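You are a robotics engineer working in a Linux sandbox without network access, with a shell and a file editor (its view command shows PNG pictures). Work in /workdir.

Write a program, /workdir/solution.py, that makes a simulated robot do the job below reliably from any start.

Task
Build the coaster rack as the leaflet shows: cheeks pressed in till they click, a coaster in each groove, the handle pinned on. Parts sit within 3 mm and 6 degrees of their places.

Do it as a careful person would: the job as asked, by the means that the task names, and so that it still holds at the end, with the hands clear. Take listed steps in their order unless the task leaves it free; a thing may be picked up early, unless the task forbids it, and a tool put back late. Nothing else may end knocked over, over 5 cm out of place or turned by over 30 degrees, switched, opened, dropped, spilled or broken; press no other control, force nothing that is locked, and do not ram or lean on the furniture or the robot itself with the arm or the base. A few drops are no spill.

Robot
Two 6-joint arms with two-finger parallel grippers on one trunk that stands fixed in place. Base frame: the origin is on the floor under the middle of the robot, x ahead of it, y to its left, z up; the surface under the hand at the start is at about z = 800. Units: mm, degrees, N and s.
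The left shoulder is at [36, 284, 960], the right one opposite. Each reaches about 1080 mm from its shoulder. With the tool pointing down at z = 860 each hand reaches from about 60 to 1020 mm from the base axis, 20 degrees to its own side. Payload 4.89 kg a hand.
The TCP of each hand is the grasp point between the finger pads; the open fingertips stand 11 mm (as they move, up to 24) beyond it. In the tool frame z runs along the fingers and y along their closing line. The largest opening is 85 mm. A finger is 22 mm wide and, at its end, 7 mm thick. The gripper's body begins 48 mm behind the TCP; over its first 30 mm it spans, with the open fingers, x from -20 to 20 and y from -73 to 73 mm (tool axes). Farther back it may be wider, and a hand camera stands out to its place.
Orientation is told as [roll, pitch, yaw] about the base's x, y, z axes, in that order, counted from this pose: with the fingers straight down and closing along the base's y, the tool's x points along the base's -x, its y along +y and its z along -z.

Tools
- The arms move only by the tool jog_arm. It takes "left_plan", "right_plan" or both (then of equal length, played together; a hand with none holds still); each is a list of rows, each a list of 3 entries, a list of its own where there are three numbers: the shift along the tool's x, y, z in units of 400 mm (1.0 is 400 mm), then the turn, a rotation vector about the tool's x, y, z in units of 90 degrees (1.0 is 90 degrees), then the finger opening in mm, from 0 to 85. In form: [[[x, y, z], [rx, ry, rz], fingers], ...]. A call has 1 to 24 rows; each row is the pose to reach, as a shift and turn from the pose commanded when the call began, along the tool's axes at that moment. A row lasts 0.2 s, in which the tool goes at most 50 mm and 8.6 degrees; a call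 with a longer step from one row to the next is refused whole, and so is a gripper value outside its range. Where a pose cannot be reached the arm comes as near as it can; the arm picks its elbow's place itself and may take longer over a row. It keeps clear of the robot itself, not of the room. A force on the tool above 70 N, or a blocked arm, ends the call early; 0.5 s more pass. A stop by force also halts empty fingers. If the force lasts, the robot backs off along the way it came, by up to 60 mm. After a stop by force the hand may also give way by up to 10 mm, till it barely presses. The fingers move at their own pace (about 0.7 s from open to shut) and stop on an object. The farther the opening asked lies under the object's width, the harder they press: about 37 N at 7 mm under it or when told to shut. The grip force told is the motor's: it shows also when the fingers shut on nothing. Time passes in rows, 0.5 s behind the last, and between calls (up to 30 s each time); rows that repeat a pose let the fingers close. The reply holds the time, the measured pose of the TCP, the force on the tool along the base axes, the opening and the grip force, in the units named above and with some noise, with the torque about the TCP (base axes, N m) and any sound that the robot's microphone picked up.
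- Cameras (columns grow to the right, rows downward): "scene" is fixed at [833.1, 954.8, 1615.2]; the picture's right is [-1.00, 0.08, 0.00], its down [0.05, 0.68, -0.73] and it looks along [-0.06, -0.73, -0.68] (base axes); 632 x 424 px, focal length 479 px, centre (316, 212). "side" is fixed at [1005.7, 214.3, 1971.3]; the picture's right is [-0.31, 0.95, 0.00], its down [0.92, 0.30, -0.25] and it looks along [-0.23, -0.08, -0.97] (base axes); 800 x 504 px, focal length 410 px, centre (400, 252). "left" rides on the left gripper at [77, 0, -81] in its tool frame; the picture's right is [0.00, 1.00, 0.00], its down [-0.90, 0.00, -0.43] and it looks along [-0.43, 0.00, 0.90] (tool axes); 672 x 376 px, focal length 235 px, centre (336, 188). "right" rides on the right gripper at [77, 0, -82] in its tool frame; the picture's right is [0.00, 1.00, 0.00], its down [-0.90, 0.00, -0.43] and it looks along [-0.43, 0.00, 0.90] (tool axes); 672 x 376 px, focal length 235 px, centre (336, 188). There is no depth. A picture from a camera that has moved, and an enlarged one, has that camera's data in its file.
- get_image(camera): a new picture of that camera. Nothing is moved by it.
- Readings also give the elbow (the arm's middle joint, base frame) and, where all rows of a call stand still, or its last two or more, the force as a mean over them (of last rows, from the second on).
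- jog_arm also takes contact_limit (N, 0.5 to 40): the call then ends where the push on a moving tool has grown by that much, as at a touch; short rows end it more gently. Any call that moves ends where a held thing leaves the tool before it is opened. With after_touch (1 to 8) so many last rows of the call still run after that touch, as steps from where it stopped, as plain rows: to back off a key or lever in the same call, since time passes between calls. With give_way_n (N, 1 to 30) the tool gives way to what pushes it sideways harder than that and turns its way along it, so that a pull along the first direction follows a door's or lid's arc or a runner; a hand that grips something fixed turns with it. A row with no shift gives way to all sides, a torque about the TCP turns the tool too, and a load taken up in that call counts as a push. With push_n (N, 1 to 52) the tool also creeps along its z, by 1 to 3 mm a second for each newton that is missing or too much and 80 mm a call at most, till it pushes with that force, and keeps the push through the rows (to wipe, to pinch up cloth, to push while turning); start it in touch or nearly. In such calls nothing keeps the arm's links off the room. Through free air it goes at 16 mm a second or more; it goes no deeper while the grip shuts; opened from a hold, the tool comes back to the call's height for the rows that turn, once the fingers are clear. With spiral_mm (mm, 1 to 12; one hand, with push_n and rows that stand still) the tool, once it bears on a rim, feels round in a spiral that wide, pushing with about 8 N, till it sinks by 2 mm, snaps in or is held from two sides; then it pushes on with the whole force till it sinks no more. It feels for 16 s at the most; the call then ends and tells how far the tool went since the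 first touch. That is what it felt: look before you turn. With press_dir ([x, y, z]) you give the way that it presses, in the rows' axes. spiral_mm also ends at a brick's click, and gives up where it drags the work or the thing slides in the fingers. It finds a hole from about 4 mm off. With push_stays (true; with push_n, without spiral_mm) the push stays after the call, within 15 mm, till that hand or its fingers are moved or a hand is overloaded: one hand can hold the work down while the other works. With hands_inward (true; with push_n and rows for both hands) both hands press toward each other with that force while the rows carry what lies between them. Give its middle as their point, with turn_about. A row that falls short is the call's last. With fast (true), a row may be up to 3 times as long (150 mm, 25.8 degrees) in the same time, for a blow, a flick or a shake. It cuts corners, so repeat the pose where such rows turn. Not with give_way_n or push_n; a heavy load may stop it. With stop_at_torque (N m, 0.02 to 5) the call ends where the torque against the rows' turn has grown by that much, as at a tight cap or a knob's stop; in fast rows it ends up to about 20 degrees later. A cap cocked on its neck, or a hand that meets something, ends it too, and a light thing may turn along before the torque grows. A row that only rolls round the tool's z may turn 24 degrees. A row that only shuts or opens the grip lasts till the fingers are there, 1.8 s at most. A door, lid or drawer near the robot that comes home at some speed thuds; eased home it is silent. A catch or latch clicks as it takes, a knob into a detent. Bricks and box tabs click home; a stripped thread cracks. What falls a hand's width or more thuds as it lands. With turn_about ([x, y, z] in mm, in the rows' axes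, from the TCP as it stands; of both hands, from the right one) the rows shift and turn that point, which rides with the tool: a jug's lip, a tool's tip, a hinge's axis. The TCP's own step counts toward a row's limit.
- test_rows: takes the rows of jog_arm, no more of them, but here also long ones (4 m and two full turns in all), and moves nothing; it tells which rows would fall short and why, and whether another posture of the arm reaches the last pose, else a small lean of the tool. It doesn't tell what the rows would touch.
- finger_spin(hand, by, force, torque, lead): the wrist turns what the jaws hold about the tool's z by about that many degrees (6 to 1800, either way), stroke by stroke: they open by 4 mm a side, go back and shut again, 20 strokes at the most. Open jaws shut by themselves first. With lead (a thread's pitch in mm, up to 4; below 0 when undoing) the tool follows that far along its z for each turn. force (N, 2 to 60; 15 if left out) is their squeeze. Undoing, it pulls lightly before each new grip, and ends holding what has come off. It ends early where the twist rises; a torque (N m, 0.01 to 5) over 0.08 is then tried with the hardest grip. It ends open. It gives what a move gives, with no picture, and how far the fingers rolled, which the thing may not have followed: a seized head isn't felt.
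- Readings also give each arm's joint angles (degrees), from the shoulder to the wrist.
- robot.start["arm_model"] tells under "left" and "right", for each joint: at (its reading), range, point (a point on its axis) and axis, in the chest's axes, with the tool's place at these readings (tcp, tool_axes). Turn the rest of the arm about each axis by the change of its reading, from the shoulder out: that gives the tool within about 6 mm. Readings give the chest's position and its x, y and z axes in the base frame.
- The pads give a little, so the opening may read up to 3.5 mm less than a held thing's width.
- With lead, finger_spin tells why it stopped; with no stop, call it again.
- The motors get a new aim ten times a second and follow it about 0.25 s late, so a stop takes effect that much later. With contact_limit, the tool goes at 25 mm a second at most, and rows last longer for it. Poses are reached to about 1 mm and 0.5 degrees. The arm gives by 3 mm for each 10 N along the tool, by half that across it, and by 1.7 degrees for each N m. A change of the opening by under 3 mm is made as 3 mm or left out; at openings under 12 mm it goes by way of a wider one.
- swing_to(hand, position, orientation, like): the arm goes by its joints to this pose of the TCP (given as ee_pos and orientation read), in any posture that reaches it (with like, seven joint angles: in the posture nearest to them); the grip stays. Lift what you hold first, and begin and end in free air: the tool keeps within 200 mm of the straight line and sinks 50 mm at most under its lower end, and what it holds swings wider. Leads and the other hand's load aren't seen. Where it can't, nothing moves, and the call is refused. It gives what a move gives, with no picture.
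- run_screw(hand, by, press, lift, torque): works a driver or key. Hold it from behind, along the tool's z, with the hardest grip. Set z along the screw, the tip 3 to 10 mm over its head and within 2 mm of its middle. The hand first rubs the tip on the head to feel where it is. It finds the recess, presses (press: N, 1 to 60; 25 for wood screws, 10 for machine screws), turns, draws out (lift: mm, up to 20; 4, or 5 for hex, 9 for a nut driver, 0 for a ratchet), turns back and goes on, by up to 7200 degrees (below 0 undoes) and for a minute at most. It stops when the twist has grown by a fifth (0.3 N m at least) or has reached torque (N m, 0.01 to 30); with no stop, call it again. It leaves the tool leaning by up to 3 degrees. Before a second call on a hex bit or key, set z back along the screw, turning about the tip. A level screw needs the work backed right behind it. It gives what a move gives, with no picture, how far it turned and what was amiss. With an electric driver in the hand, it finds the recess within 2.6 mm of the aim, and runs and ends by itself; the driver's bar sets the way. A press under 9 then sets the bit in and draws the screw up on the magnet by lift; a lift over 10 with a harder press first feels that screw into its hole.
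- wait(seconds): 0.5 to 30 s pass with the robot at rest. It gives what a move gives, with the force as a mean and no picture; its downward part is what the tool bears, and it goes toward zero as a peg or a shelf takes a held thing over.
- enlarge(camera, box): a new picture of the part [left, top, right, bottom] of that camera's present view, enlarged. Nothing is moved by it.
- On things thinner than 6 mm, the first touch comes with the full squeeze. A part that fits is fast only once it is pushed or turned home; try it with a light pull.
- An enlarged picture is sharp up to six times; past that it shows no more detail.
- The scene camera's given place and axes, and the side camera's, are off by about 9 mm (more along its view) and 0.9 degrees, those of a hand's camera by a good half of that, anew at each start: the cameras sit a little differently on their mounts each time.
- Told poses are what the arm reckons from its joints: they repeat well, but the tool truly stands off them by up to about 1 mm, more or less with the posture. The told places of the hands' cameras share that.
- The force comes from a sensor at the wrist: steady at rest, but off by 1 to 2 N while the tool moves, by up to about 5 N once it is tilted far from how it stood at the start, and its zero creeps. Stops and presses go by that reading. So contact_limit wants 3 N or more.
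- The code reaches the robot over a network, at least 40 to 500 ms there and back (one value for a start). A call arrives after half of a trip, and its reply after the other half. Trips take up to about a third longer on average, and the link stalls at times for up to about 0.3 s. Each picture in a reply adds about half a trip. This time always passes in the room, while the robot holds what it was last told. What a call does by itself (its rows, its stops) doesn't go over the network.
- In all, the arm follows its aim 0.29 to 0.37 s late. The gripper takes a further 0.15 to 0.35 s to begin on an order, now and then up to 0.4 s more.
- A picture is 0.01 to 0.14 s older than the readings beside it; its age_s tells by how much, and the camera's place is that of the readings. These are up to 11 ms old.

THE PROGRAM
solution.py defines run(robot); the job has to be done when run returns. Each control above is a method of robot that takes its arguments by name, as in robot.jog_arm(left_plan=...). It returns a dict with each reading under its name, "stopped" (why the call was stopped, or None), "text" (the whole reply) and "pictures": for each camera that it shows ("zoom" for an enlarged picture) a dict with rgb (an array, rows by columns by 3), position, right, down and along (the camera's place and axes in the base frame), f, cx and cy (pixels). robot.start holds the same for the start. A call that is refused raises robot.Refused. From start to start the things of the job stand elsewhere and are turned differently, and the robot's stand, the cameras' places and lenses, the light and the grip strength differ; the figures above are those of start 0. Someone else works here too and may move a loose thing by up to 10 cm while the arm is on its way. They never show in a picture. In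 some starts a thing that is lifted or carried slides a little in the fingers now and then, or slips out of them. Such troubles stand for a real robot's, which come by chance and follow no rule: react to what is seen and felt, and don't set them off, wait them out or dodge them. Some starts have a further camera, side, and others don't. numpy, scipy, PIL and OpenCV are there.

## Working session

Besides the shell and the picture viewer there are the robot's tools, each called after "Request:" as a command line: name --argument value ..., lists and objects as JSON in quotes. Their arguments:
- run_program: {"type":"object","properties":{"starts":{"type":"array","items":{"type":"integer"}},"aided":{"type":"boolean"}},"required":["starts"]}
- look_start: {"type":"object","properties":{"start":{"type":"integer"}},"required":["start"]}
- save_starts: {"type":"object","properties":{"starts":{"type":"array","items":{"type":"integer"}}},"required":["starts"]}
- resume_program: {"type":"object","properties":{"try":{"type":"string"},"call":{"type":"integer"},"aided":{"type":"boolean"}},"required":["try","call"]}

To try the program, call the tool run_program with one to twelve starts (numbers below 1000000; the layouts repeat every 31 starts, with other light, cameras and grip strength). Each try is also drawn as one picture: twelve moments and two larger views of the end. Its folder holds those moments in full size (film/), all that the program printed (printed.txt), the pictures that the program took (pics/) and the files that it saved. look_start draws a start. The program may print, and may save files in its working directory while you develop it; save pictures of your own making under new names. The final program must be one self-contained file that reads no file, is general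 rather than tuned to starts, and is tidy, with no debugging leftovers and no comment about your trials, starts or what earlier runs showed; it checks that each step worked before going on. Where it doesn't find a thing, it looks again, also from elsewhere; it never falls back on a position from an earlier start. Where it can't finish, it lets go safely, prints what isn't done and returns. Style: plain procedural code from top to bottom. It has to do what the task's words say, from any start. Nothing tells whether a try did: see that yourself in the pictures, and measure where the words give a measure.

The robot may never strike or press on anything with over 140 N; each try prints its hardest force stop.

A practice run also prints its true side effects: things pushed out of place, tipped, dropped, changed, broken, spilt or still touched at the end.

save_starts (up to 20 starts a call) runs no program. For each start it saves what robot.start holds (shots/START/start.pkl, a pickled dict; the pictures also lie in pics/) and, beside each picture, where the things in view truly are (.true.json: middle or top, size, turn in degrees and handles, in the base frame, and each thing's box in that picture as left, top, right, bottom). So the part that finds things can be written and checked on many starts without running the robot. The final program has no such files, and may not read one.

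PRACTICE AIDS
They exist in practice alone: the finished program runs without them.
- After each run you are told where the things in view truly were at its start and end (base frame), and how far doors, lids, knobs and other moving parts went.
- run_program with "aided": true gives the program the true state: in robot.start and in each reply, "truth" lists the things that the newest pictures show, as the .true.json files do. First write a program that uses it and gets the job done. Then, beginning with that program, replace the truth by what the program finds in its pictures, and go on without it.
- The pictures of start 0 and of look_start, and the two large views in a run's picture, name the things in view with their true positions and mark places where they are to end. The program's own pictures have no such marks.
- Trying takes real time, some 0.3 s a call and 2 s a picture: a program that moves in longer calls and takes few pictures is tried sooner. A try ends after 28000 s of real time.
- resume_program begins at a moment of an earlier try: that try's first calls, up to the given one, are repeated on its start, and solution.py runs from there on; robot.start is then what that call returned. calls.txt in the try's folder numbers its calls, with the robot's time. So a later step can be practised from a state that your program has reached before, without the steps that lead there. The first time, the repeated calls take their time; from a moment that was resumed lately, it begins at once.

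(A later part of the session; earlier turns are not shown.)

```bash
cd /workdir; cut -c1-330 runs/011_start0/printed.txt | grep -v -E '^1[0-9][0-9] |pine|true oiled|^right_|^chest' | head -70
```

```text
grip 10.1 at [155.99  -0.14 142.9 ] cmd [156.   0. 143.] F [0.42 0.14 0.1 ] T [0.06, -0.05, -0.01] w 12.0 36.8 {}
above 16.1 at [-78.91 -27.72 165.5 ] cmd [-79. -28. 165.] F [-0.49 -0.21  0.  ] T [-0.08, 0.01, 0.0] w 12.0 37.0 {}
touch 18.1 at [-79.2  -27.86 150.2 ] cmd [-79.2  -27.86 150.2 ] F [-0.49  0.64  1.3 ] T [0.05, 0.11, 0.01] w 12.0 36.2 {'stopped': "stopped in row 4 (left hand): the force on the tool changed by as much as was asked; the commanded pose now lies on the row's line, as far along as the tool got", 'stopped in row 4 (left hand)': "th
pushed 21.4 at [-78.91 -27.58 148.7 ] cmd [-78.91 -27.58 148.7 ] F [ 0.64 -2.9  25.2 ] T [0.09, 0.27, -0.05] w 12.0 36.6 {'heard': 'snap'}
grip_force: 0.1
left joints allow a turn about the tool's z of: [140.0, -200.0]
heard: snap
relax 22.8 at [-78.91 -27.44 148.7 ] cmd [-78.91 -27.58 148.7 ] F [ 0.49 -2.62 25.4 ] T [0.09, 0.29, -0.05] w 12.0 36.8 {}
grip 34.0 at [203.72  -0.07 129.7 ] cmd [204.  -0. 143.] F [-0.21 -0.21  0.4 ] T [-0.05, 0.0, 0.01] w 12.0 36.6 {}
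above 39.4 at [ 78.84 -28.21 151.8 ] cmd [ 79. -28. 165.] F [ 0.49 -0.35 -0.8 ] T [0.04, -0.11, 0.01] w 12.0 37.0 {}
touch 41.6 at [ 78.56 -27.65 137.  ] cmd [ 78.56 -27.65 137.  ] F [-0.07 -0.78  1.  ] T [-0.11, -0.11, 0.01] w 12.0 36.2 {'stopped': "stopped in row 4 (left hand): the force on the tool changed by as much as was asked; the commanded pose now lies on the row's line, as far along as the tool got", 'stopped in row 4 (left hand)': "
pushed 44.9 at [ 78.7  -27.65 135.6 ] cmd [ 78.7  -27.65 135.6 ] F [ 2.05 -1.91 26.3 ] T [0.18, 0.31, 0.06] w 12.0 36.9 {'heard': 'snap'}
grip_force: 0.1
left joints allow a turn about the tool's z of: [160.0, -190.0]
heard: snap
relax 46.3 at [ 78.63 -27.58 135.6 ] cmd [ 78.7  -27.65 135.6 ] F [ 1.84 -1.98 25.9 ] T [0.17, 0.28, 0.05] w 12.0 36.5 {}
    true rack cheek [-79.2  -26.87  90.  ] -135.0 0
    true rack cheek [ 78.49 -27.58  90.  ] -135.0 0
at coaster 55.1 at [-161.15  -36.84   95.8 ] cmd [-161.    -35.99  108.48] F [-0.35  0.21  0.  ] T [-0.01, 0.05, -0.02] w 21.9 0.0 {}
grip 56.9 at [-161.08  -36.91   96.  ] cmd [-161.    -35.99  108.48] F [-0.57  0.57 -0.1 ] T [0.01, 0.08, -0.02] w 12.0 37.1 {}
above 64.8 at [ 45.33 -64.13 120.4 ] cmd [ 45.   -63.99 133.48] F [-0.35  0.78 -0.7 ] T [0.07, 0.12, -0.01] w 12.0 36.6 {}
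touch 68.4 at [ 45.18 -64.28 100.8 ] cmd [ 45.18 -64.28 100.8 ] F [ 0.21 -0.21  0.9 ] T [-0.02, -0.1, 0.01] w 12.0 36.7 {'stopped': "stopped in row 5 (left hand): the force on the tool changed by as much as was asked; the commanded pose now lies on the row's line, as far along as the tool got", 'stopped in row 5 (left hand)': "t
relax 69.8 at [ 45.25 -64.63 113.8 ] cmd [ 45.   -63.99 113.98] F [-0.35  0.78 -1.2 ] T [0.06, 0.09, -0.03] w 12.0 37.2 {}
open 71.6 at [ 45.33 -64.7  113.8 ] cmd [ 45.   -63.99 113.98] F [-0.14  0.42 -0.9 ] T [0.02, 0.03, -0.02] w 16.8 0.0 {}
at coaster 78.7 at [-197.35  -36.13  107.6 ] cmd [-197.    -35.99  108.48] F [-0.64  0.78 -0.6 ] T [0.03, 0.11, 0.0] w 21.9 0.1 {}
grip 80.8 at [-197.35  -36.13  107.7 ] cmd [-197.    -35.99  108.48] F [-0.49  0.64 -0.5 ] T [0.03, 0.08, -0.01] w 12.0 36.8 {}
above 88.8 at [ 14.78 -64.42 133.  ] cmd [ 15.   -63.99 133.48] F [-0.21 -0.49 -0.2 ] T [-0.04, -0.01, -0.01] w 12.0 36.5 {}
touch 92.5 at [ 14.57 -63.92 112.6 ] cmd [ 14.57 -63.92 112.6 ] F [-0.35  0.21  0.3 ] T [-0.03, -0.02, -0.01] w 12.0 36.9 {'stopped': "stopped in row 5 (left hand): the force on the tool changed by as much as was asked; the commanded pose now lies on the row's line, as far along as the tool got", 'stopped in row 5 (left hand)': 
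relax 93.9 at [ 14.57 -64.21 113.8 ] cmd [ 15.   -63.99 113.98] F [ 0.07  0.49 -0.8 ] T [0.09, 0.04, 0.0] w 12.0 37.0 {}
open 95.8 at [ 14.64 -64.13 113.9 ] cmd [ 15.   -63.99 113.98] F [-0.07  0.49 -0.1 ] T [0.05, 0.04, -0.01] w 16.8 0.0 {}
at coaster 102.9 at [-232.78  -36.63  108.5 ] cmd [-233.    -35.99  108.48] F [-0.14  0.42  0.9 ] T [0.06, 0.06, 0.0] w 21.9 0.1 {}
grip 104.9 at [-232.85  -36.56  108.6 ] cmd [-233.    -35.99  108.48] F [-0.42  0.57  0.9 ] T [0.06, 0.09, 0.0] w 12.0 36.8 {}
above 113.0 at [-14.85 -64.06 133.5 ] cmd [-15.   -63.99 133.48] F [-0.42  0.42 -1.  ] T [0.01, 0.08, 0.0] w 12.0 36.5 {}
touch 116.5 at [-15.06 -64.13 113.5 ] cmd [-15.06 -64.13 113.5 ] F [ 0.07  0.07 -0.1 ] T [0.02, -0.06, 0.03] w 12.0 37.3 {'stopped': "stopped in row 5 (left hand): the force on the tool changed by as much as was asked; the commanded pose now lies on the row's line, as far along as the tool got", 'stopped in row 5 (left hand)': "
relax 118.0 at [-14.99 -64.21 113.5 ] cmd [-15.   -63.99 113.98] F [-0.14  0.28 -1.  ] T [0.01, -0.04, 0.02] w 12.0 37.0 {}
open 119.8 at [-14.99 -64.21 113.5 ] cmd [-15.   -63.99 113.98] F [ 0.14 -0.   -1.1 ] T [0.01, -0.04, 0.01] w 16.8 0.1 {}
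at coaster 127.1 at [-268.7   -37.48  108.4 ] cmd [-269.    -35.99  108.48] F [ 0.14  1.13 -0.6 ] T [0.14, 0.07, 0.0] w 21.9 0.0 {}
grip 128.9 at [-268.63  -37.55  108.3 ] cmd [-269.    -35.99  108.48] F [ 0.21  1.2  -1.1 ] T [0.11, 0.07, 0.01] w 12.0 36.9 {}
above 137.0 at [-44.55 -63.92 133.3 ] cmd [-45.   -63.99 133.48] F [-0.42  0.42 -0.8 ] T [0.03, 0.09, 0.01] w 12.0 37.4 {}
touch 140.5 at [-44.55 -64.21 113.2 ] cmd [-44.55 -64.21 113.2 ] F [-0.64  0.78  0.6 ] T [0.01, -0.01, -0.01] w 12.0 37.2 {'stopped': "stopped in row 5 (left hand): the force on the tool changed by as much as was asked; the commanded pose now lies on the row's line, as far along as the tool got", 'stopped in row 5 (left hand)': 
relax 141.9 at [-44.55 -64.21 114.  ] cmd [-45.   -63.99 113.98] F [ 0.    0.57 -0.1 ] T [0.12, 0.06, 0.0] w 12.0 37.1 {}
open 143.8 at [-44.55 -64.21 114.1 ] cmd [-45.   -63.99 113.98] F [ 0.28  0.99 -0.1 ] T [0.14, 0.06, 0.02] w 16.8 0.0 {}
tool x in board [ 0.98  0.2  -0.03]
at handle 155.1 at [146.44  92.14  36.6 ] cmd [146.44  92.14  36.6 ] F [-0.49 -0.35  2.  ] T [-0.15, -0.07, 0.0] w 56.1 0.2 {'stopped': "stopped in row 6 (left hand): the force on the tool changed by as much as was asked; the commanded pose now lies on the row's line, as far along as the tool got", 'stopped in row 6 (left hand)'
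grip 157.6 at [146.23  95.18  44.6 ] cmd [146.44  92.14  36.6 ] F [ 0.14  3.82 15.3 ] T [-0.35, -0.04, 0.02] w 0.0 29.3 {}
above 164.2 at [ -9.76 -33.38 148.4 ] cmd [  0.  -28.  194.5] F [-0.28 -0.85  0.2 ] T [-0.1, -0.05, 0.0] w 0.0 29.6 {}
touch 167.5 at [ -8.77 -32.81 135.5 ] cmd [ -8.77 -32.81 135.5 ] F [ 0.28 -0.99  1.3 ] T [-0.01, -0.08, -0.01] w 0.0 29.3 {'stopped': "stopped in row 6 (left hand): the force on the tool changed by as much as was asked; the commanded pose now lies on the row's line, as far along as the tool got", 'stopped in row 6 (left hand)': 
relax 169.6 at [ -8.91 -32.81 135.5 ] cmd [ -8.77 -32.81 136.  ] F [ 0.35 -0.78  0.  ] T [-0.03, -0.11, 0.0] w 0.0 29.5 {}
    true rack handle [185.26 101.82  13.  ] 41.0 14
at pin 182.6 at [354.61  11.1  156.6 ] cmd [377.47  21.54  28.13] F [-0.49  0.07 -0.3 ] T [-0.06, 0.06, 0.02] w 30.0 0.1 {'left hand out of reach, approached as far as the arm can': 'row 3 (row 3: the arm would meet the other arm; short by 6.0 mm and 0.0 degrees)'}
grip 184.4 at [354.9   10.96 156.5 ] cmd [377.47  21.54  28.13] F [-0.49  0.21  0.5 ] T [-0.01, 0.06, 0.0] w 0.0 29.4 {}
before 194.7 at [147.86 -95.39 163.  ] cmd [150.  -28.  164.6] F [-0.07 -0.35 -0.6 ] T [-0.03, -0.04, 0.0] w 0.0 29.1 {}
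    true tusk pin [303.35 -64.35  13.  ] -166.0 12
    true tusk pin [376.18  42.43   7.  ] 141.0 7
at pin 237.5 at [330.29 -97.23  37.1 ] cmd [330.29 -97.23  37.1 ] F [ 0.07 -1.34  3.3 ] T [-0.03, -0.05, -0.02] w 30.0 0.0 {'stopped': "stopped in row 4 (left hand): the force on the tool changed by as much as was asked; the commanded pose now lies on the row's line, as far along as the tool got", 'stopped in row 4 (left hand)':
grip 239.5 at [329.94 -97.44  36.3 ] cmd [330.29 -97.23  37.1 ] F [ 0.28 -0.14 -0.8 ] T [0.04, -0.08, -0.01] w 0.0 30.3 {}
before 252.5 at [-149.62  -26.87  164.  ] cmd [-150.   -28.   164.6] F [-0.49 -0.78 -0.6 ] T [-0.1, -0.03, 0.0] w 0.0 29.8 {}
    true tusk pin [301.93 -68.59  13.  ] -162.0 11
    true tusk pin [376.18  42.43   7.  ] 141.0 7
```

```bash
cd /workdir; ls; ls tools runs; cat lib1.py; cat ex6.py; cat tools/truth.py
```

```text
cal0.npy
cloud.npy
ex1.py
ex2.py
ex3.py
ex4.py
ex5.py
ex6.py
lib0.py
lib1.py
pics
runs
shots
solution.py
start0
tools
view
runs:
003_start0
004_start0
005_start0
006_start0
007_start0
008_start0
009_start0
010_start0
011_start0

tools:
dim2.py
dim3.py
dim4.py
dimfit.py
grip.py
hm.py
mont.py
obst.py
obst2.py
summ.py
sweep.py
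truth.py
import numpy as np, pickle
from scipy.spatial.transform import Rotation as Rot
np.set_printoptions(suppress=True,linewidth=200,precision=2)
R0=np.diag([-1.,1.,-1.])
def rz(a): return Rot.from_euler('z',a,degrees=True).as_matrix()
def ry(a): return Rot.from_euler('y',a,degrees=True).as_matrix()
def rx(a): return Rot.from_euler('x',a,degrees=True).as_matrix()
class S: cmd={}; g={'left':85,'right':85}; out=[]
def note(r):
    if 'left_ee_pos' in r: S.r=r
    if 'truth' in r: S.truth=r['truth']
    return r
def init(robot):
    S.robot=robot; note(robot.start)
    for h in ('left','right'): S.cmd[h]=pose(h)
def pose(h='left'):
    return np.array(S.r[h+'_ee_pos']), Rot.from_euler('xyz',S.r[h+'_orientation'],degrees=True).as_matrix()@R0
def move(p,R=None,g=None,h='left',step=40,hold=0,**kw):
    if g is None: g=S.g[h]
    S.g[h]=g
    if R is None: R=S.cmd[h][1]
    while True:
        p0,Rc=S.cmd[h]
        d=Rc.T@(np.array(p)-p0); w=Rot.from_matrix(Rc.T@R).as_rotvec(degrees=True)
        n=int(max(1,np.ceil(np.linalg.norm(d)/step),np.ceil(np.linalg.norm(w)/8)))
        m=min(n,24)
        rows=[[list(d*k/n/400),list(w*k/n/90),g] for k in range(1,m+1)]
        rows+= [rows[-1]]*min(hold,24-len(rows))
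        r=note(S.robot.jog_arm(**{h+'_plan':rows},**kw))
        S.cmd[h]=(p0+Rc@d*m/n,Rc@Rot.from_rotvec(w*m/n,degrees=True).as_matrix())
        if r['stopped'] or 'push_n' in kw: S.cmd[h]=pose(h)
        if n<=24 or r['stopped']: return r
def zoom(box,cam='left'):
    return S.robot.enlarge(camera=cam,box=[int(v) for v in box])['pictures']['zoom']
def proj(c,P):
    d=np.asarray(P,float)-c['position']
    z=d@c['along']
    return np.stack([c['cx']+c['f']*(d@c['right'])/z,c['cy']+c['f']*(d@c['down'])/z],-1)
def snap(P,k,cam='left'):
    if cam=='left':
        p,R=pose(); c=dict(position=p+R@[77,0,-81],right=R[:,1],down=R@[-.9024,0,-.4309],along=R@[-.4309,0,.9024],f=234.8,cx=336,cy=188)
    else: c=S.robot.start['pictures'][cam]
    u=proj(c,P); hw=np.array([c['cx'],c['cy']]); u=np.clip(u,hw/k,2*hw-hw/k)
    z=zoom([*(u-hw/k),*(u+hw/k)],cam); S.out.append((pose(),z)); return z
def show(tag,r=None):
    r=r or S.r
    extra={k:v for k,v in r.items() if not k.startswith(('left_','right_','chest')) and k not in('text','pictures','truth','t') and 'joints allow' not in k and v is not None}
    print(tag,r['t'],'at',S.RB.T@(pose()[0]-S.B),'cmd',S.RB.T@(S.cmd['left'][0]-S.B),'F',S.RB.T@np.array(r['left_wrist_force']),'T',r['left_wrist_torque'],'w',r['left_gripper_width'],r['left_grip_force'],extra)
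def tr(name):
    for t in S.truth:
        if name in t['name']: print('    true',t['name'],S.RB.T@(np.array(t['centre'])-S.B),t['yaw'],t['tilt'])
def run(robot):
    init(robot)
    S.RB=RB=rz(-135); S.B=B=np.array([686,-14,800.])
    W=lambda *l: B+RB@np.array(l,float)
    p,R=pose('right'); move(p+[-250,-300,150],R,85,'right')
    R=RB@rz(90)@R0
    for x0,x1 in ((156,-79),(204,79)):
        move(W(x0,0,230),R,26)
        move(W(x0,0,143),hold=1,step=25)
        move(W(x0,0,143),g=0,hold=1); show('grip')
        move(W(x0,0,200),step=20); move(W(x1,-28,200),step=30); move(W(x1,-28,165),hold=1,step=20); show('above')
        r=move(W(x1,-28,145),step=5,contact_limit=5); show('touch')
        r=move(S.cmd['left'][0],hold=10,push_n=26); show('pushed'); print(r['text'][-300:])
        move(pose()[0],hold=1); show('relax')
        move(S.cmd['left'][0],g=26,hold=1); move(W(x1,-28,230))
    tr('cheek')
    Rt=RB@rx(12)@rz(90)@R0
    for x0,x1 in ((-161,45),(-197,15),(-233,-15),(-269,-45)):
        tip=np.array([0,-31,107-22.]); tcp=tip-RB.T@Rt[:,2]*24
        move(W(x0,0,80)+RB@tcp,Rt,22)
        move(W(x0,0,0)+RB@tcp,hold=1,step=20); show('at coaster')
        move(S.cmd['left'][0],g=0,hold=1); show('grip')
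        move(W(x0,0,150)+RB@tcp,step=20); move(W(x1,-28,160)+RB@tcp,step=30); move(W(x1,-28,25)+RB@tcp,hold=1,step=20); show('above')
        snap(W(x1,-70,70),1.5); snap(W(x1,-28,100),5,'scene')
        r=move(W(x1,-28,0)+RB@tcp,step=5,contact_limit=4); show('touch')
        move(W(x1,-28,5.5)+RB@tcp,hold=1); show('relax')
        move(S.cmd['left'][0],g=17,hold=1); show('open'); move(W(x1,-28,110)+RB@tcp,step=15)
    tr('coaster')
    Rh=rz(56.37)@ry(-1.71)@rx(9.01); ph=np.array([631.06,-221.64,812.2])
    Rg=Rh@R0
    print('tool x in board',RB.T@Rg[:,0])
    g=ph+Rh@[0,0,-3+22.5]
    move(g+[0,0,220],Rg,56); move(g+Rh@[0,0,40],step=25); r=move(g,step=10,hold=1,contact_limit=8); show('at handle')
    move(S.cmd['left'][0],g=0,hold=1); show('grip')
    move(g+[0,0,200],step=20); Rp=RB@rz(180)@R0
    move(W(0,-28,129+3+22.5+60),Rp); move(W(0,-28,129+3+22.5+40),hold=1); show('above'); snap(W(79,-28,175),3); snap(W(0,-28,175),1)
    r=move(W(0,-28,129+3+22.5-5),step=5,contact_limit=6); show('touch'); snap(W(79,-28,140),3)
    move(pose()[0]+[0,0,.5],hold=1); show('relax')
    move(S.cmd['left'][0],g=56,hold=1); move(W(0,-28,250),step=20); tr('handle')
    for head,yaw,pitch,side in ((np.array([430.3,-292.9,809.6]),-38.9,6.6,1),(np.array([426,-183,813.])-rz(14)@ry(-11)@[25.5,0,0],14,-11,-1)):
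        Rn=rz(yaw)@ry(pitch)
        Rg=Rn@R0
        g=head+Rn@[3,0,-5+24]
        move(W(250,-28,260)); move(g+[0,0,150],Rg,30); move(g+Rn@[0,0,30],step=25); r=move(g,step=10,hold=1,contact_limit=8); show('at pin')
        move(S.cmd['left'][0],g=0,hold=1); show('grip'); snap(pose()[0]+pose()[1]@[-15,0,19],3)
        move(g+[0,0,220],step=20)
        Rp=RB@rz(180 if side>0 else 0)@R0
        z=145.6-5+24
        move(W(side*160,-28,230),RB@rz(90)@R0); move(W(side*160,-28,230),Rp); move(W(side*150,-28,z),hold=1); show('before'); snap(W(side*110,-28,145),3); snap(W(side*95,-28,145),6,'scene')
        for x in (140,136,134,132,130,127,124,120,116,112,110,108,107,106,105):
            r=move(W(side*x,-28,z),hold=2); show(x)
            if abs((RB.T@r['left_wrist_force'])[0])>6: break
        snap(W(side*95,-28,145),3); snap(W(side*95,-28,145),6,'scene')
        move(pose()[0],hold=1); move(S.cmd['left'][0],g=26,hold=1); move(W(side*110,-28,260),step=15); tr('pin')
    snap(W(0,-28,100),4,'scene'); snap(W(0,-28,100),6,'side')
    pickle.dump(S.out,open('ex6.pkl','wb'))
import pickle, json, glob, numpy as np
def things(i):
    th=[]
    for f in sorted(glob.glob(f'/workdir/shots/{i%31}/pics/*.true.json')):
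        for t in json.load(open(f))['things']:
            t=dict(t); t.pop('box',None)
            if t not in th: th.append(t)
    return th
def board(i):
    th=things(i)
    ch=[t for t in th if t['name']=='rack cheek']; co=[t for t in th if t['name']=='oiled coaster']
    a=np.radians(ch[0]['yaw']); R=np.array([[np.cos(a),-np.sin(a),0],[np.sin(a),np.cos(a),0],[0,0,1]])
    c=(np.sum([t['centre'] for t in ch+co],0)-R@[156+204-161-197-233-269,0,0])/6; c[2]=800
    return R,c,ch[0]['yaw']
```

```bash
cd /workdir; cat tools/dimfit.py; cat tools/dim2.py; cat tools/dim3.py; cat tools/dim4.py
```

```text
import pickle,numpy as np,cv2,sys
np.set_printoptions(suppress=True,linewidth=200)
sys.path.insert(0,'.')
from lib0 import *
from scipy.optimize import least_squares
def prism(outline,axis,lo,hi):
    o=np.array(outline,float); n=len(o)
    ax=[i for i in range(3) if i!=axis]
    def up(q,h):
        v=np.zeros(3); v[ax]=q; v[axis]=h; return v
    area=np.sum(o[:,0]*np.roll(o[:,1],-1)-o[:,1]*np.roll(o[:,0],-1))
    if area<0: o=o[::-1]
    E=[]; e=np.eye(3)[axis]
    for i in range(n):
        a,b,c=o[i],o[(i+1)%n],o[(i+2)%n]
        d=(b-a)/np.linalg.norm(b-a); d2=(c-b)/np.linalg.norm(c-b)
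        n1=up([d[1],-d[0]],0); n2=up([d2[1],-d2[0]],0)
        E.append([up(a,lo),up(b,lo),n1,-e]);E.append([up(a,hi),up(b,hi),n1,e])
        if d[0]*d2[1]-d[1]*d2[0]>0: E.append([up(b,lo),up(b,hi),n1,n2])
    return E
def rect(a0,a1,b0,b1): return [(a0,b0),(a1,b0),(a1,b1),(a0,b1)]
def rim(outline,axis,h,sign):
    ax=[i for i in range(3) if i!=axis]
    def up(q):
        v=np.zeros(3); v[ax]=q; v[axis]=h; return v
    e=np.eye(3)[axis]*sign
    return [[up(outline[i]),up(outline[(i+1)%len(outline)]),e,e] for i in range(len(outline))]
def corrected(c,x):
    Rc=np.stack([c['right'],c['down'],c['along']],1)
    U,_,V=np.linalg.svd(Rc); Rc=U@V
    R=Rc@Rot.from_rotvec(x[3:6],degrees=True).as_matrix()
    d=dict(c); d.update(position=c['position']+Rc@x[:3],right=R[:,0],down=R[:,1],along=R[:,2])
    return d
def hidden(P,eye,boxes):
    h=np.zeros(len(P),bool); d=eye-P; d[np.abs(d)<1e-9]=1e-9
    for lo,hi in boxes:
        t0=(np.array(lo)+.3-P)/d; t1=(np.array(hi)-.3-P)/d
        h|=np.maximum(np.minimum(t0,t1).max(1),0)<np.minimum(np.maximum(t0,t1).min(1),1)
    return h
def samples(E,boxes,R,t,c,step=5):
    eye=R.T@(c['position']-t); out=[]
    for i,(a,b,n1,n2) in enumerate(E):
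        v=eye-(a+b)/2; v/=np.linalg.norm(v)
        if max(n1@v,n2@v)<0.02: continue
        u=proj(c,np.array([a,b])@R.T+t); L=np.linalg.norm(u[1]-u[0])
        if L<10 or L>5000: continue
        s=np.arange(4,L-4,step)/L
        P=a+s[:,None]*(b-a); k=~hidden(P,eye,boxes)
        out+=[(i,x) for x in s[k]]
    o=np.array(out); return o[:,0].astype(int),o[:,1]
def pts(E,i,s): 
    E=np.array(E); return E[i,0]+s[:,None]*(E[i,1]-E[i,0])
def search(c,u,n,reach):
    im=c['rgb'].astype(np.float32)
    o=np.arange(-reach-1,reach+1.01,.5); tt=np.stack([-n[:,1],n[:,0]],1)
    pr=0
    for k in (-2,-1,0,1,2):
        q=(u[:,None]+o[None,:,None]*n[:,None]+k*tt[:,None]-OFF).astype(np.float32)
        pr=pr+cv2.remap(im,q[...,0],q[...,1],cv2.INTER_CUBIC,borderMode=cv2.BORDER_REPLICATE)/5
    g=np.linalg.norm(pr[:,2:]-pr[:,:-2],axis=2); o=o[1:-1]
    pk=(g[:,1:-1]>=g[:,:-2])&(g[:,1:-1]>g[:,2:])
    sc=np.where(pk,np.sqrt(g[:,1:-1])*np.exp(-.5*(o[1:-1]/reach)**2),0)
    j=sc.argmax(1)+1; r=np.arange(len(u))
    a,b,d=g[r,j-1],g[r,j],g[r,j+1]
    off=o[j]+.5*.5*(a-d)/np.minimum(a-2*b+d,-1e-6)
    H,W=im.shape[:2]
    ok=(sc.max(1)>0)&(b>7)&(u[:,0]>3)&(u[:,0]<W-3)&(u[:,1]>3)&(u[:,1]<H-3)
    return off,ok
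OFF=0.5; DRAW=slice(1,3)
def fit(model,unpack,x0,cams,reaches,prior=None,draw=None):
    x=np.array(x0,float)
    for reach in reaches:
        obs=[]
        dims,R,t,cs=unpack(x,cams); E,B=model(*dims)
        for c in cs:
            i,s=samples(E,B,R,t,c)
            u=proj(c,pts(E,i,s)@R.T+t); d=proj(c,pts(E,i,s+.01)@R.T+t)-u; d/=np.linalg.norm(d,axis=1)[:,None]
            n=np.stack([-d[:,1],d[:,0]],1)
            off,ok=search(c,u,n,reach)
            obs.append((i[ok],s[ok],(u+off[:,None]*n)[ok],n[ok]))
        def res(x):
            dims,R,t,cs=unpack(x,cams); E,B=model(*dims); E=np.array(E)
            r=[((proj(c,pts(E,i,s)@R.T+t)-u)*n).sum(1) for c,(i,s,u,n) in zip(cs,obs)]
            if prior: r.append(prior(x))
            return np.concatenate(r)
        for it in range(5):
            r=res(x); J=np.stack([(res(x+1e-3*e)-r)/1e-3 for e in np.eye(len(x))],1)
            w=1/(1+(r/max(.4,reach/5))**2)
            H=J.T@(J*w[:,None])+1e-1*np.eye(len(x))
            x=x-np.linalg.solve(H,J.T@(w*r))
        print(reach,len(r),np.median(np.abs(r)).round(3))
    if draw:
        dims,R,t,cs=unpack(x,cams); E,B=model(*dims); ims=[]
        for c,(i,s,u,n) in zip(cs,obs):
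            im=cv2.resize(c['rgb'],None,fx=2,fy=2,interpolation=cv2.INTER_CUBIC)
            p=proj(c,pts(E,i,s)@R.T+t); r=((p-u)*n).sum(1)
            for q,e in zip(p,r): cv2.circle(im,(int(q[0]*2*8-4),int(q[1]*2*8-4)),8,(0,0,255) if abs(e)<.7 else (255,0,0),-1,cv2.LINE_AA,3)
            ims.append(im)
        cv2.imwrite(draw,np.vstack(ims[DRAW])[...,::-1])
    return x
def foot(gw,p1,p2,mx,mw,ml,gd,L=95,W=28):
    o=[(-L,-20),(L,-20),(L,0)]
    B=[((-L,-W,-20),(L,W,-gd))]; last=L
    for g in (p2,p1,-p1,-p2):
        o+=[(g+gw/2,0),(g+gw/2,-gd),(g-gw/2,-gd),(g-gw/2,0)]
        B.append(((g+gw/2,-W,-20),(last,W,0))); last=g-gw/2
    o+=[(-L,0)]; B.append(((-L,-W,-20),(last,W,0)))
    E=[e for e in prism(o,1,-W,W) if min(e[0][2],e[1][2])>-19]
    for s in (1,-1): E+=rim(rect(s*mx-mw/2,s*mx+mw/2,-ml/2,ml/2),2,0,1)
    return E,B
if __name__=='__main__':
    out=pickle.load(open('runs/005_start0/ex1.pkl','rb'))
    cams=[out[k][1] for k in (1,3,5,7,9,11,13,19)]
    # each view on its own first
    def unp(x,cams): return (13,15,45,79,13,33,10),rz(x[3])@ry(x[4])@rx(x[5]),x[:3],cams
    def unp1(x,cams): return (13,15,45,79,13,33,10),rz(x[3]),x[:3],[corrected(c,x[4:10]) for c in cams]
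    x=fit(foot,unp1,[666.2,5.8,829,-135,0,0,0,0,0,0],cams,(16,10,6,3),draw='view/a.png'); print(x.round(2))
    def unp2(x,cams): return x[10:17],rz(x[3]),x[:3],[corrected(c,x[4:10]) for c in cams]
    x=fit(foot,unp2,list(x)+[13,15,45,79,13,33,10],cams,(6,4,3,2)); print(x.round(2))
    n=len(cams)
    def unp3(x,cams): return list(x[10:17])+[95,x[17]],rz(x[3]),x[:3],[corrected(corrected(c,x[4:10]),x[18+6*k:24+6*k]) for k,c in enumerate(cams)]
    x=fit(foot,unp3,list(x)+[28]+[0]*6*n,cams,(3,2),prior=lambda x:x[18:]*np.tile([.3,.3,.3,2,2,2],n),draw='view/a.png'); print(x[:18].round(2)); print(x[18:].reshape(-1,6).round(2))
    np.save('cal0.npy',x[:18])
import sys; sys.path.insert(0,'tools')
from dimfit import *
out=pickle.load(open('runs/005_start0/ex1.pkl','rb'))
cal=np.array([-1.49,-0.39,-5.21,-0.39,0.42,0.22])
C=[corrected(o[1],cal) for o in out]
RB=rz(-135); B=np.array([666.18,6.6,828.12-29])+RB@np.array([0,28,0])
def free(n): return lambda x:x[-6*n:]*np.tile([1,1,1,6,6,6],n)
def cheek(sh,tw,top,ch,hz,hw,hh,W,T):
    # z from the cheek's foot
    o=[(-W,14),(W,14),(W,sh),(tw,sh),(tw,top-ch),(-tw,top-ch),(-tw,sh),(-W,sh)]
    E=[e for e in prism(o,0,-T,T) if max(e[0][2],e[1][2])>15]
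    for s in (1,-1): E+=rim(rect(-hw/2,hw/2,hz-hh/2,hz+hh/2),0,T*s,s)
    return E,[((-T,-W,14),(T,W,sh)),((-T,-tw,sh),(T,tw,top-ch))]
def two(*d):
    E,Bx=cheek(*d); E2=[];B2=[]
    for dx in (0,48):
        v=np.array([dx,0,0.])
        E2+=[[e[0]+v,e[1]+v,e[2],e[3]] for e in E]; B2+=[(b[0]+v,b[1]+v) for b in Bx]
    return E2,B2
cams=[C[k] for k in (15,27,17,19,1,2)]; n=len(cams)
def unp(x,cams): return x[4:13],RB@rz(x[3]),B+RB@x[:3],[corrected(c,x[13+6*k:19+6*k]) for k,c in enumerate(cams)]
x0=[156,0,12,0,110,12,144,2,127,10,10,28,6]+[0]*6*n
x=fit(two,unp,x0,cams,(12,10,6,4,3,2),prior=lambda x:np.r_[free(n)(x),100*(x[2]-12),100*(x[6]-144)],draw='view/a.png'); print(x[:13].round(2))
def handle(hx,hw,hl,L,W,T):
    E=prism(rect(-L,L,-W,W),2,-T,T)
    for s in (1,-1): E+=rim(rect(s*hx-hw/2,s*hx+hw/2,-hl/2,hl/2),2,T,1)
    return E,[((-L,-W,-T),(L,W,T))]
cams=[C[k] for k in (27,15,17)]; n=len(cams)
def unp(x,cams): return x[6:12],rz(x[3])@ry(x[4])@rx(x[5]),x[:3],[corrected(c,x[12+6*k:18+6*k]) for k,c in enumerate(cams)]
for ro,pi in ((9,0),(-9,0)):
    x=fit(handle,unp,[631,-222,812,56,pi,ro,79,14,26,95,22,6]+[0]*6*n,cams,(12,10,6,4,3,2),prior=free(n),draw='view/b.png' if ro>0 else 'view/c.png'); print(x[:12].round(2))
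import sys; sys.path.insert(0,'tools')
from dimfit import *
out=pickle.load(open('runs/005_start0/ex1.pkl','rb'))
cal=np.array([-1.49,-0.39,-5.21,-0.39,0.42,0.22])
C=[corrected(o[1],cal) for o in out]
RB=rz(-135); B=np.array([666.18,6.6,828.12-29])+RB@np.array([0,28,0])
def free(n): return lambda x:x[-6*n:]*np.tile([1,1,1,6,6,6],n)
def coaster(T,W,H,p):
    E=[];Bx=[]
    for k in range(4):
        E+=prism(rect(k*p-T,k*p+T,-W,W),2,-H,H); Bx.append(((k*p-T,-W,-H),(k*p+T,W,H)))
    return [e for e in E if max(e[0][2],e[1][2])>0],Bx
cams=[C[k] for k in (21,23,1,2)]; n=len(cams)
def unp(x,cams): return x[4:8],RB@rz(x[3]),B+RB@x[:3],[corrected(c,x[8+6*k:14+6*k]) for k,c in enumerate(cams)]
x=fit(coaster,unp,[-269,0,59.5,0,6,47.5,47.5,36]+[0]*6*n,cams,(6,4,3,2),prior=lambda x:np.r_[free(n)(x),100*(x[6]-47.5)],draw='view/a.png'); print(x[:8].round(2))
im=out[25][1]['rgb'][50:280,190:470]
im=(255*(im/255.)**.55).astype(np.uint8)
a=cv2.resize(im,None,fx=4,fy=4,interpolation=cv2.INTER_CUBIC)
cv2.imwrite('view/b.png',a[...,::-1])
import sys; sys.path.insert(0,'tools')
from dimfit import *
out=pickle.load(open('runs/009_start0/ex4.pkl','rb'))
cal=np.array([-1.49,-0.39,-5.21,-0.39,0.42,0.22])
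C=[corrected(o[1],cal) for o in out]
def free(n): return lambda x:x[-6*n:]*np.tile([1,1,1,6,6,6],n)
def lathe(prof):
    # square section, profile list of (x, half width)
    E=[]
    for k in range(4):
        Q=rx(90*k)
        for i in range(len(prof)-1):
            (x0,h0),(x1,h1)=prof[i],prof[i+1]
            n=np.array([h0-h1,0,x1-x0]); n/=np.linalg.norm(n)
            if abs(x1-x0)>1e-6: E.append([Q@[x0,h0,h0],Q@[x1,h1,h1],Q@n,Q@rx(-90)@n])
            if i+2<len(prof):
                x2,h2=prof[i+2]; m=np.array([h1-h2,0,x2-x1]); m/=np.linalg.norm(m)
                if np.cross(n,m)[1]>0: E.append([Q@[x1,-h1,h1],Q@[x1,h1,h1],Q@n,Q@m])
    return E
def pin(H,c,hl,s,L,tc,tw):
    prof=[(0,0),(0,H-c),(c,H),(hl-c,H),(hl,H-c),(hl,s),(L-tc,s),(L,s-tw),(L,0)]
    return lathe(prof),[((c,-H,-H),(hl-c,H,H)),((0,c-H,c-H),(hl,H-c,H-c)),((hl,-s,-s),(L-tc,s,s))]
n=len(C)
def unp(x,cams): return x[6:13],rz(x[3])@ry(x[4])@rx(x[5]),x[:3],[corrected(c,x[13+6*k:19+6*k]) for k,c in enumerate(cams)]


d0=np.array([8,1,15,4,51,1.5,1.5]); yaw=-39
t=np.array([450,-310,806.5])-rz(yaw)@ry(7)@[25.5,0,0]
x=fit(pin,unp,[*t,yaw,7,0,*d0]+[0]*6*n,C,(25,20,12,10),prior=lambda x:np.r_[free(n)(x),1000*(x[6:13]-d0)]) if 0 else None
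def unp0(x,cams): return d0,rz(x[3])@ry(x[4])@rx(x[5]),x[:3],[corrected(c,x[6+6*k:12+6*k]) for k,c in enumerate(cams)]
x=fit(pin,unp0,[*t,yaw,7,0]+[0]*6*n,C,(25,20,12,10),prior=free(n)); print(x[:6])
x=fit(pin,unp,np.r_[x[:6],d0,x[6:]],C,(6,4,3,2),prior=lambda x:np.r_[free(n)(x),1*(x[6:13]-d0)],draw='view/a.png'); print(x[:13].round(2))
```

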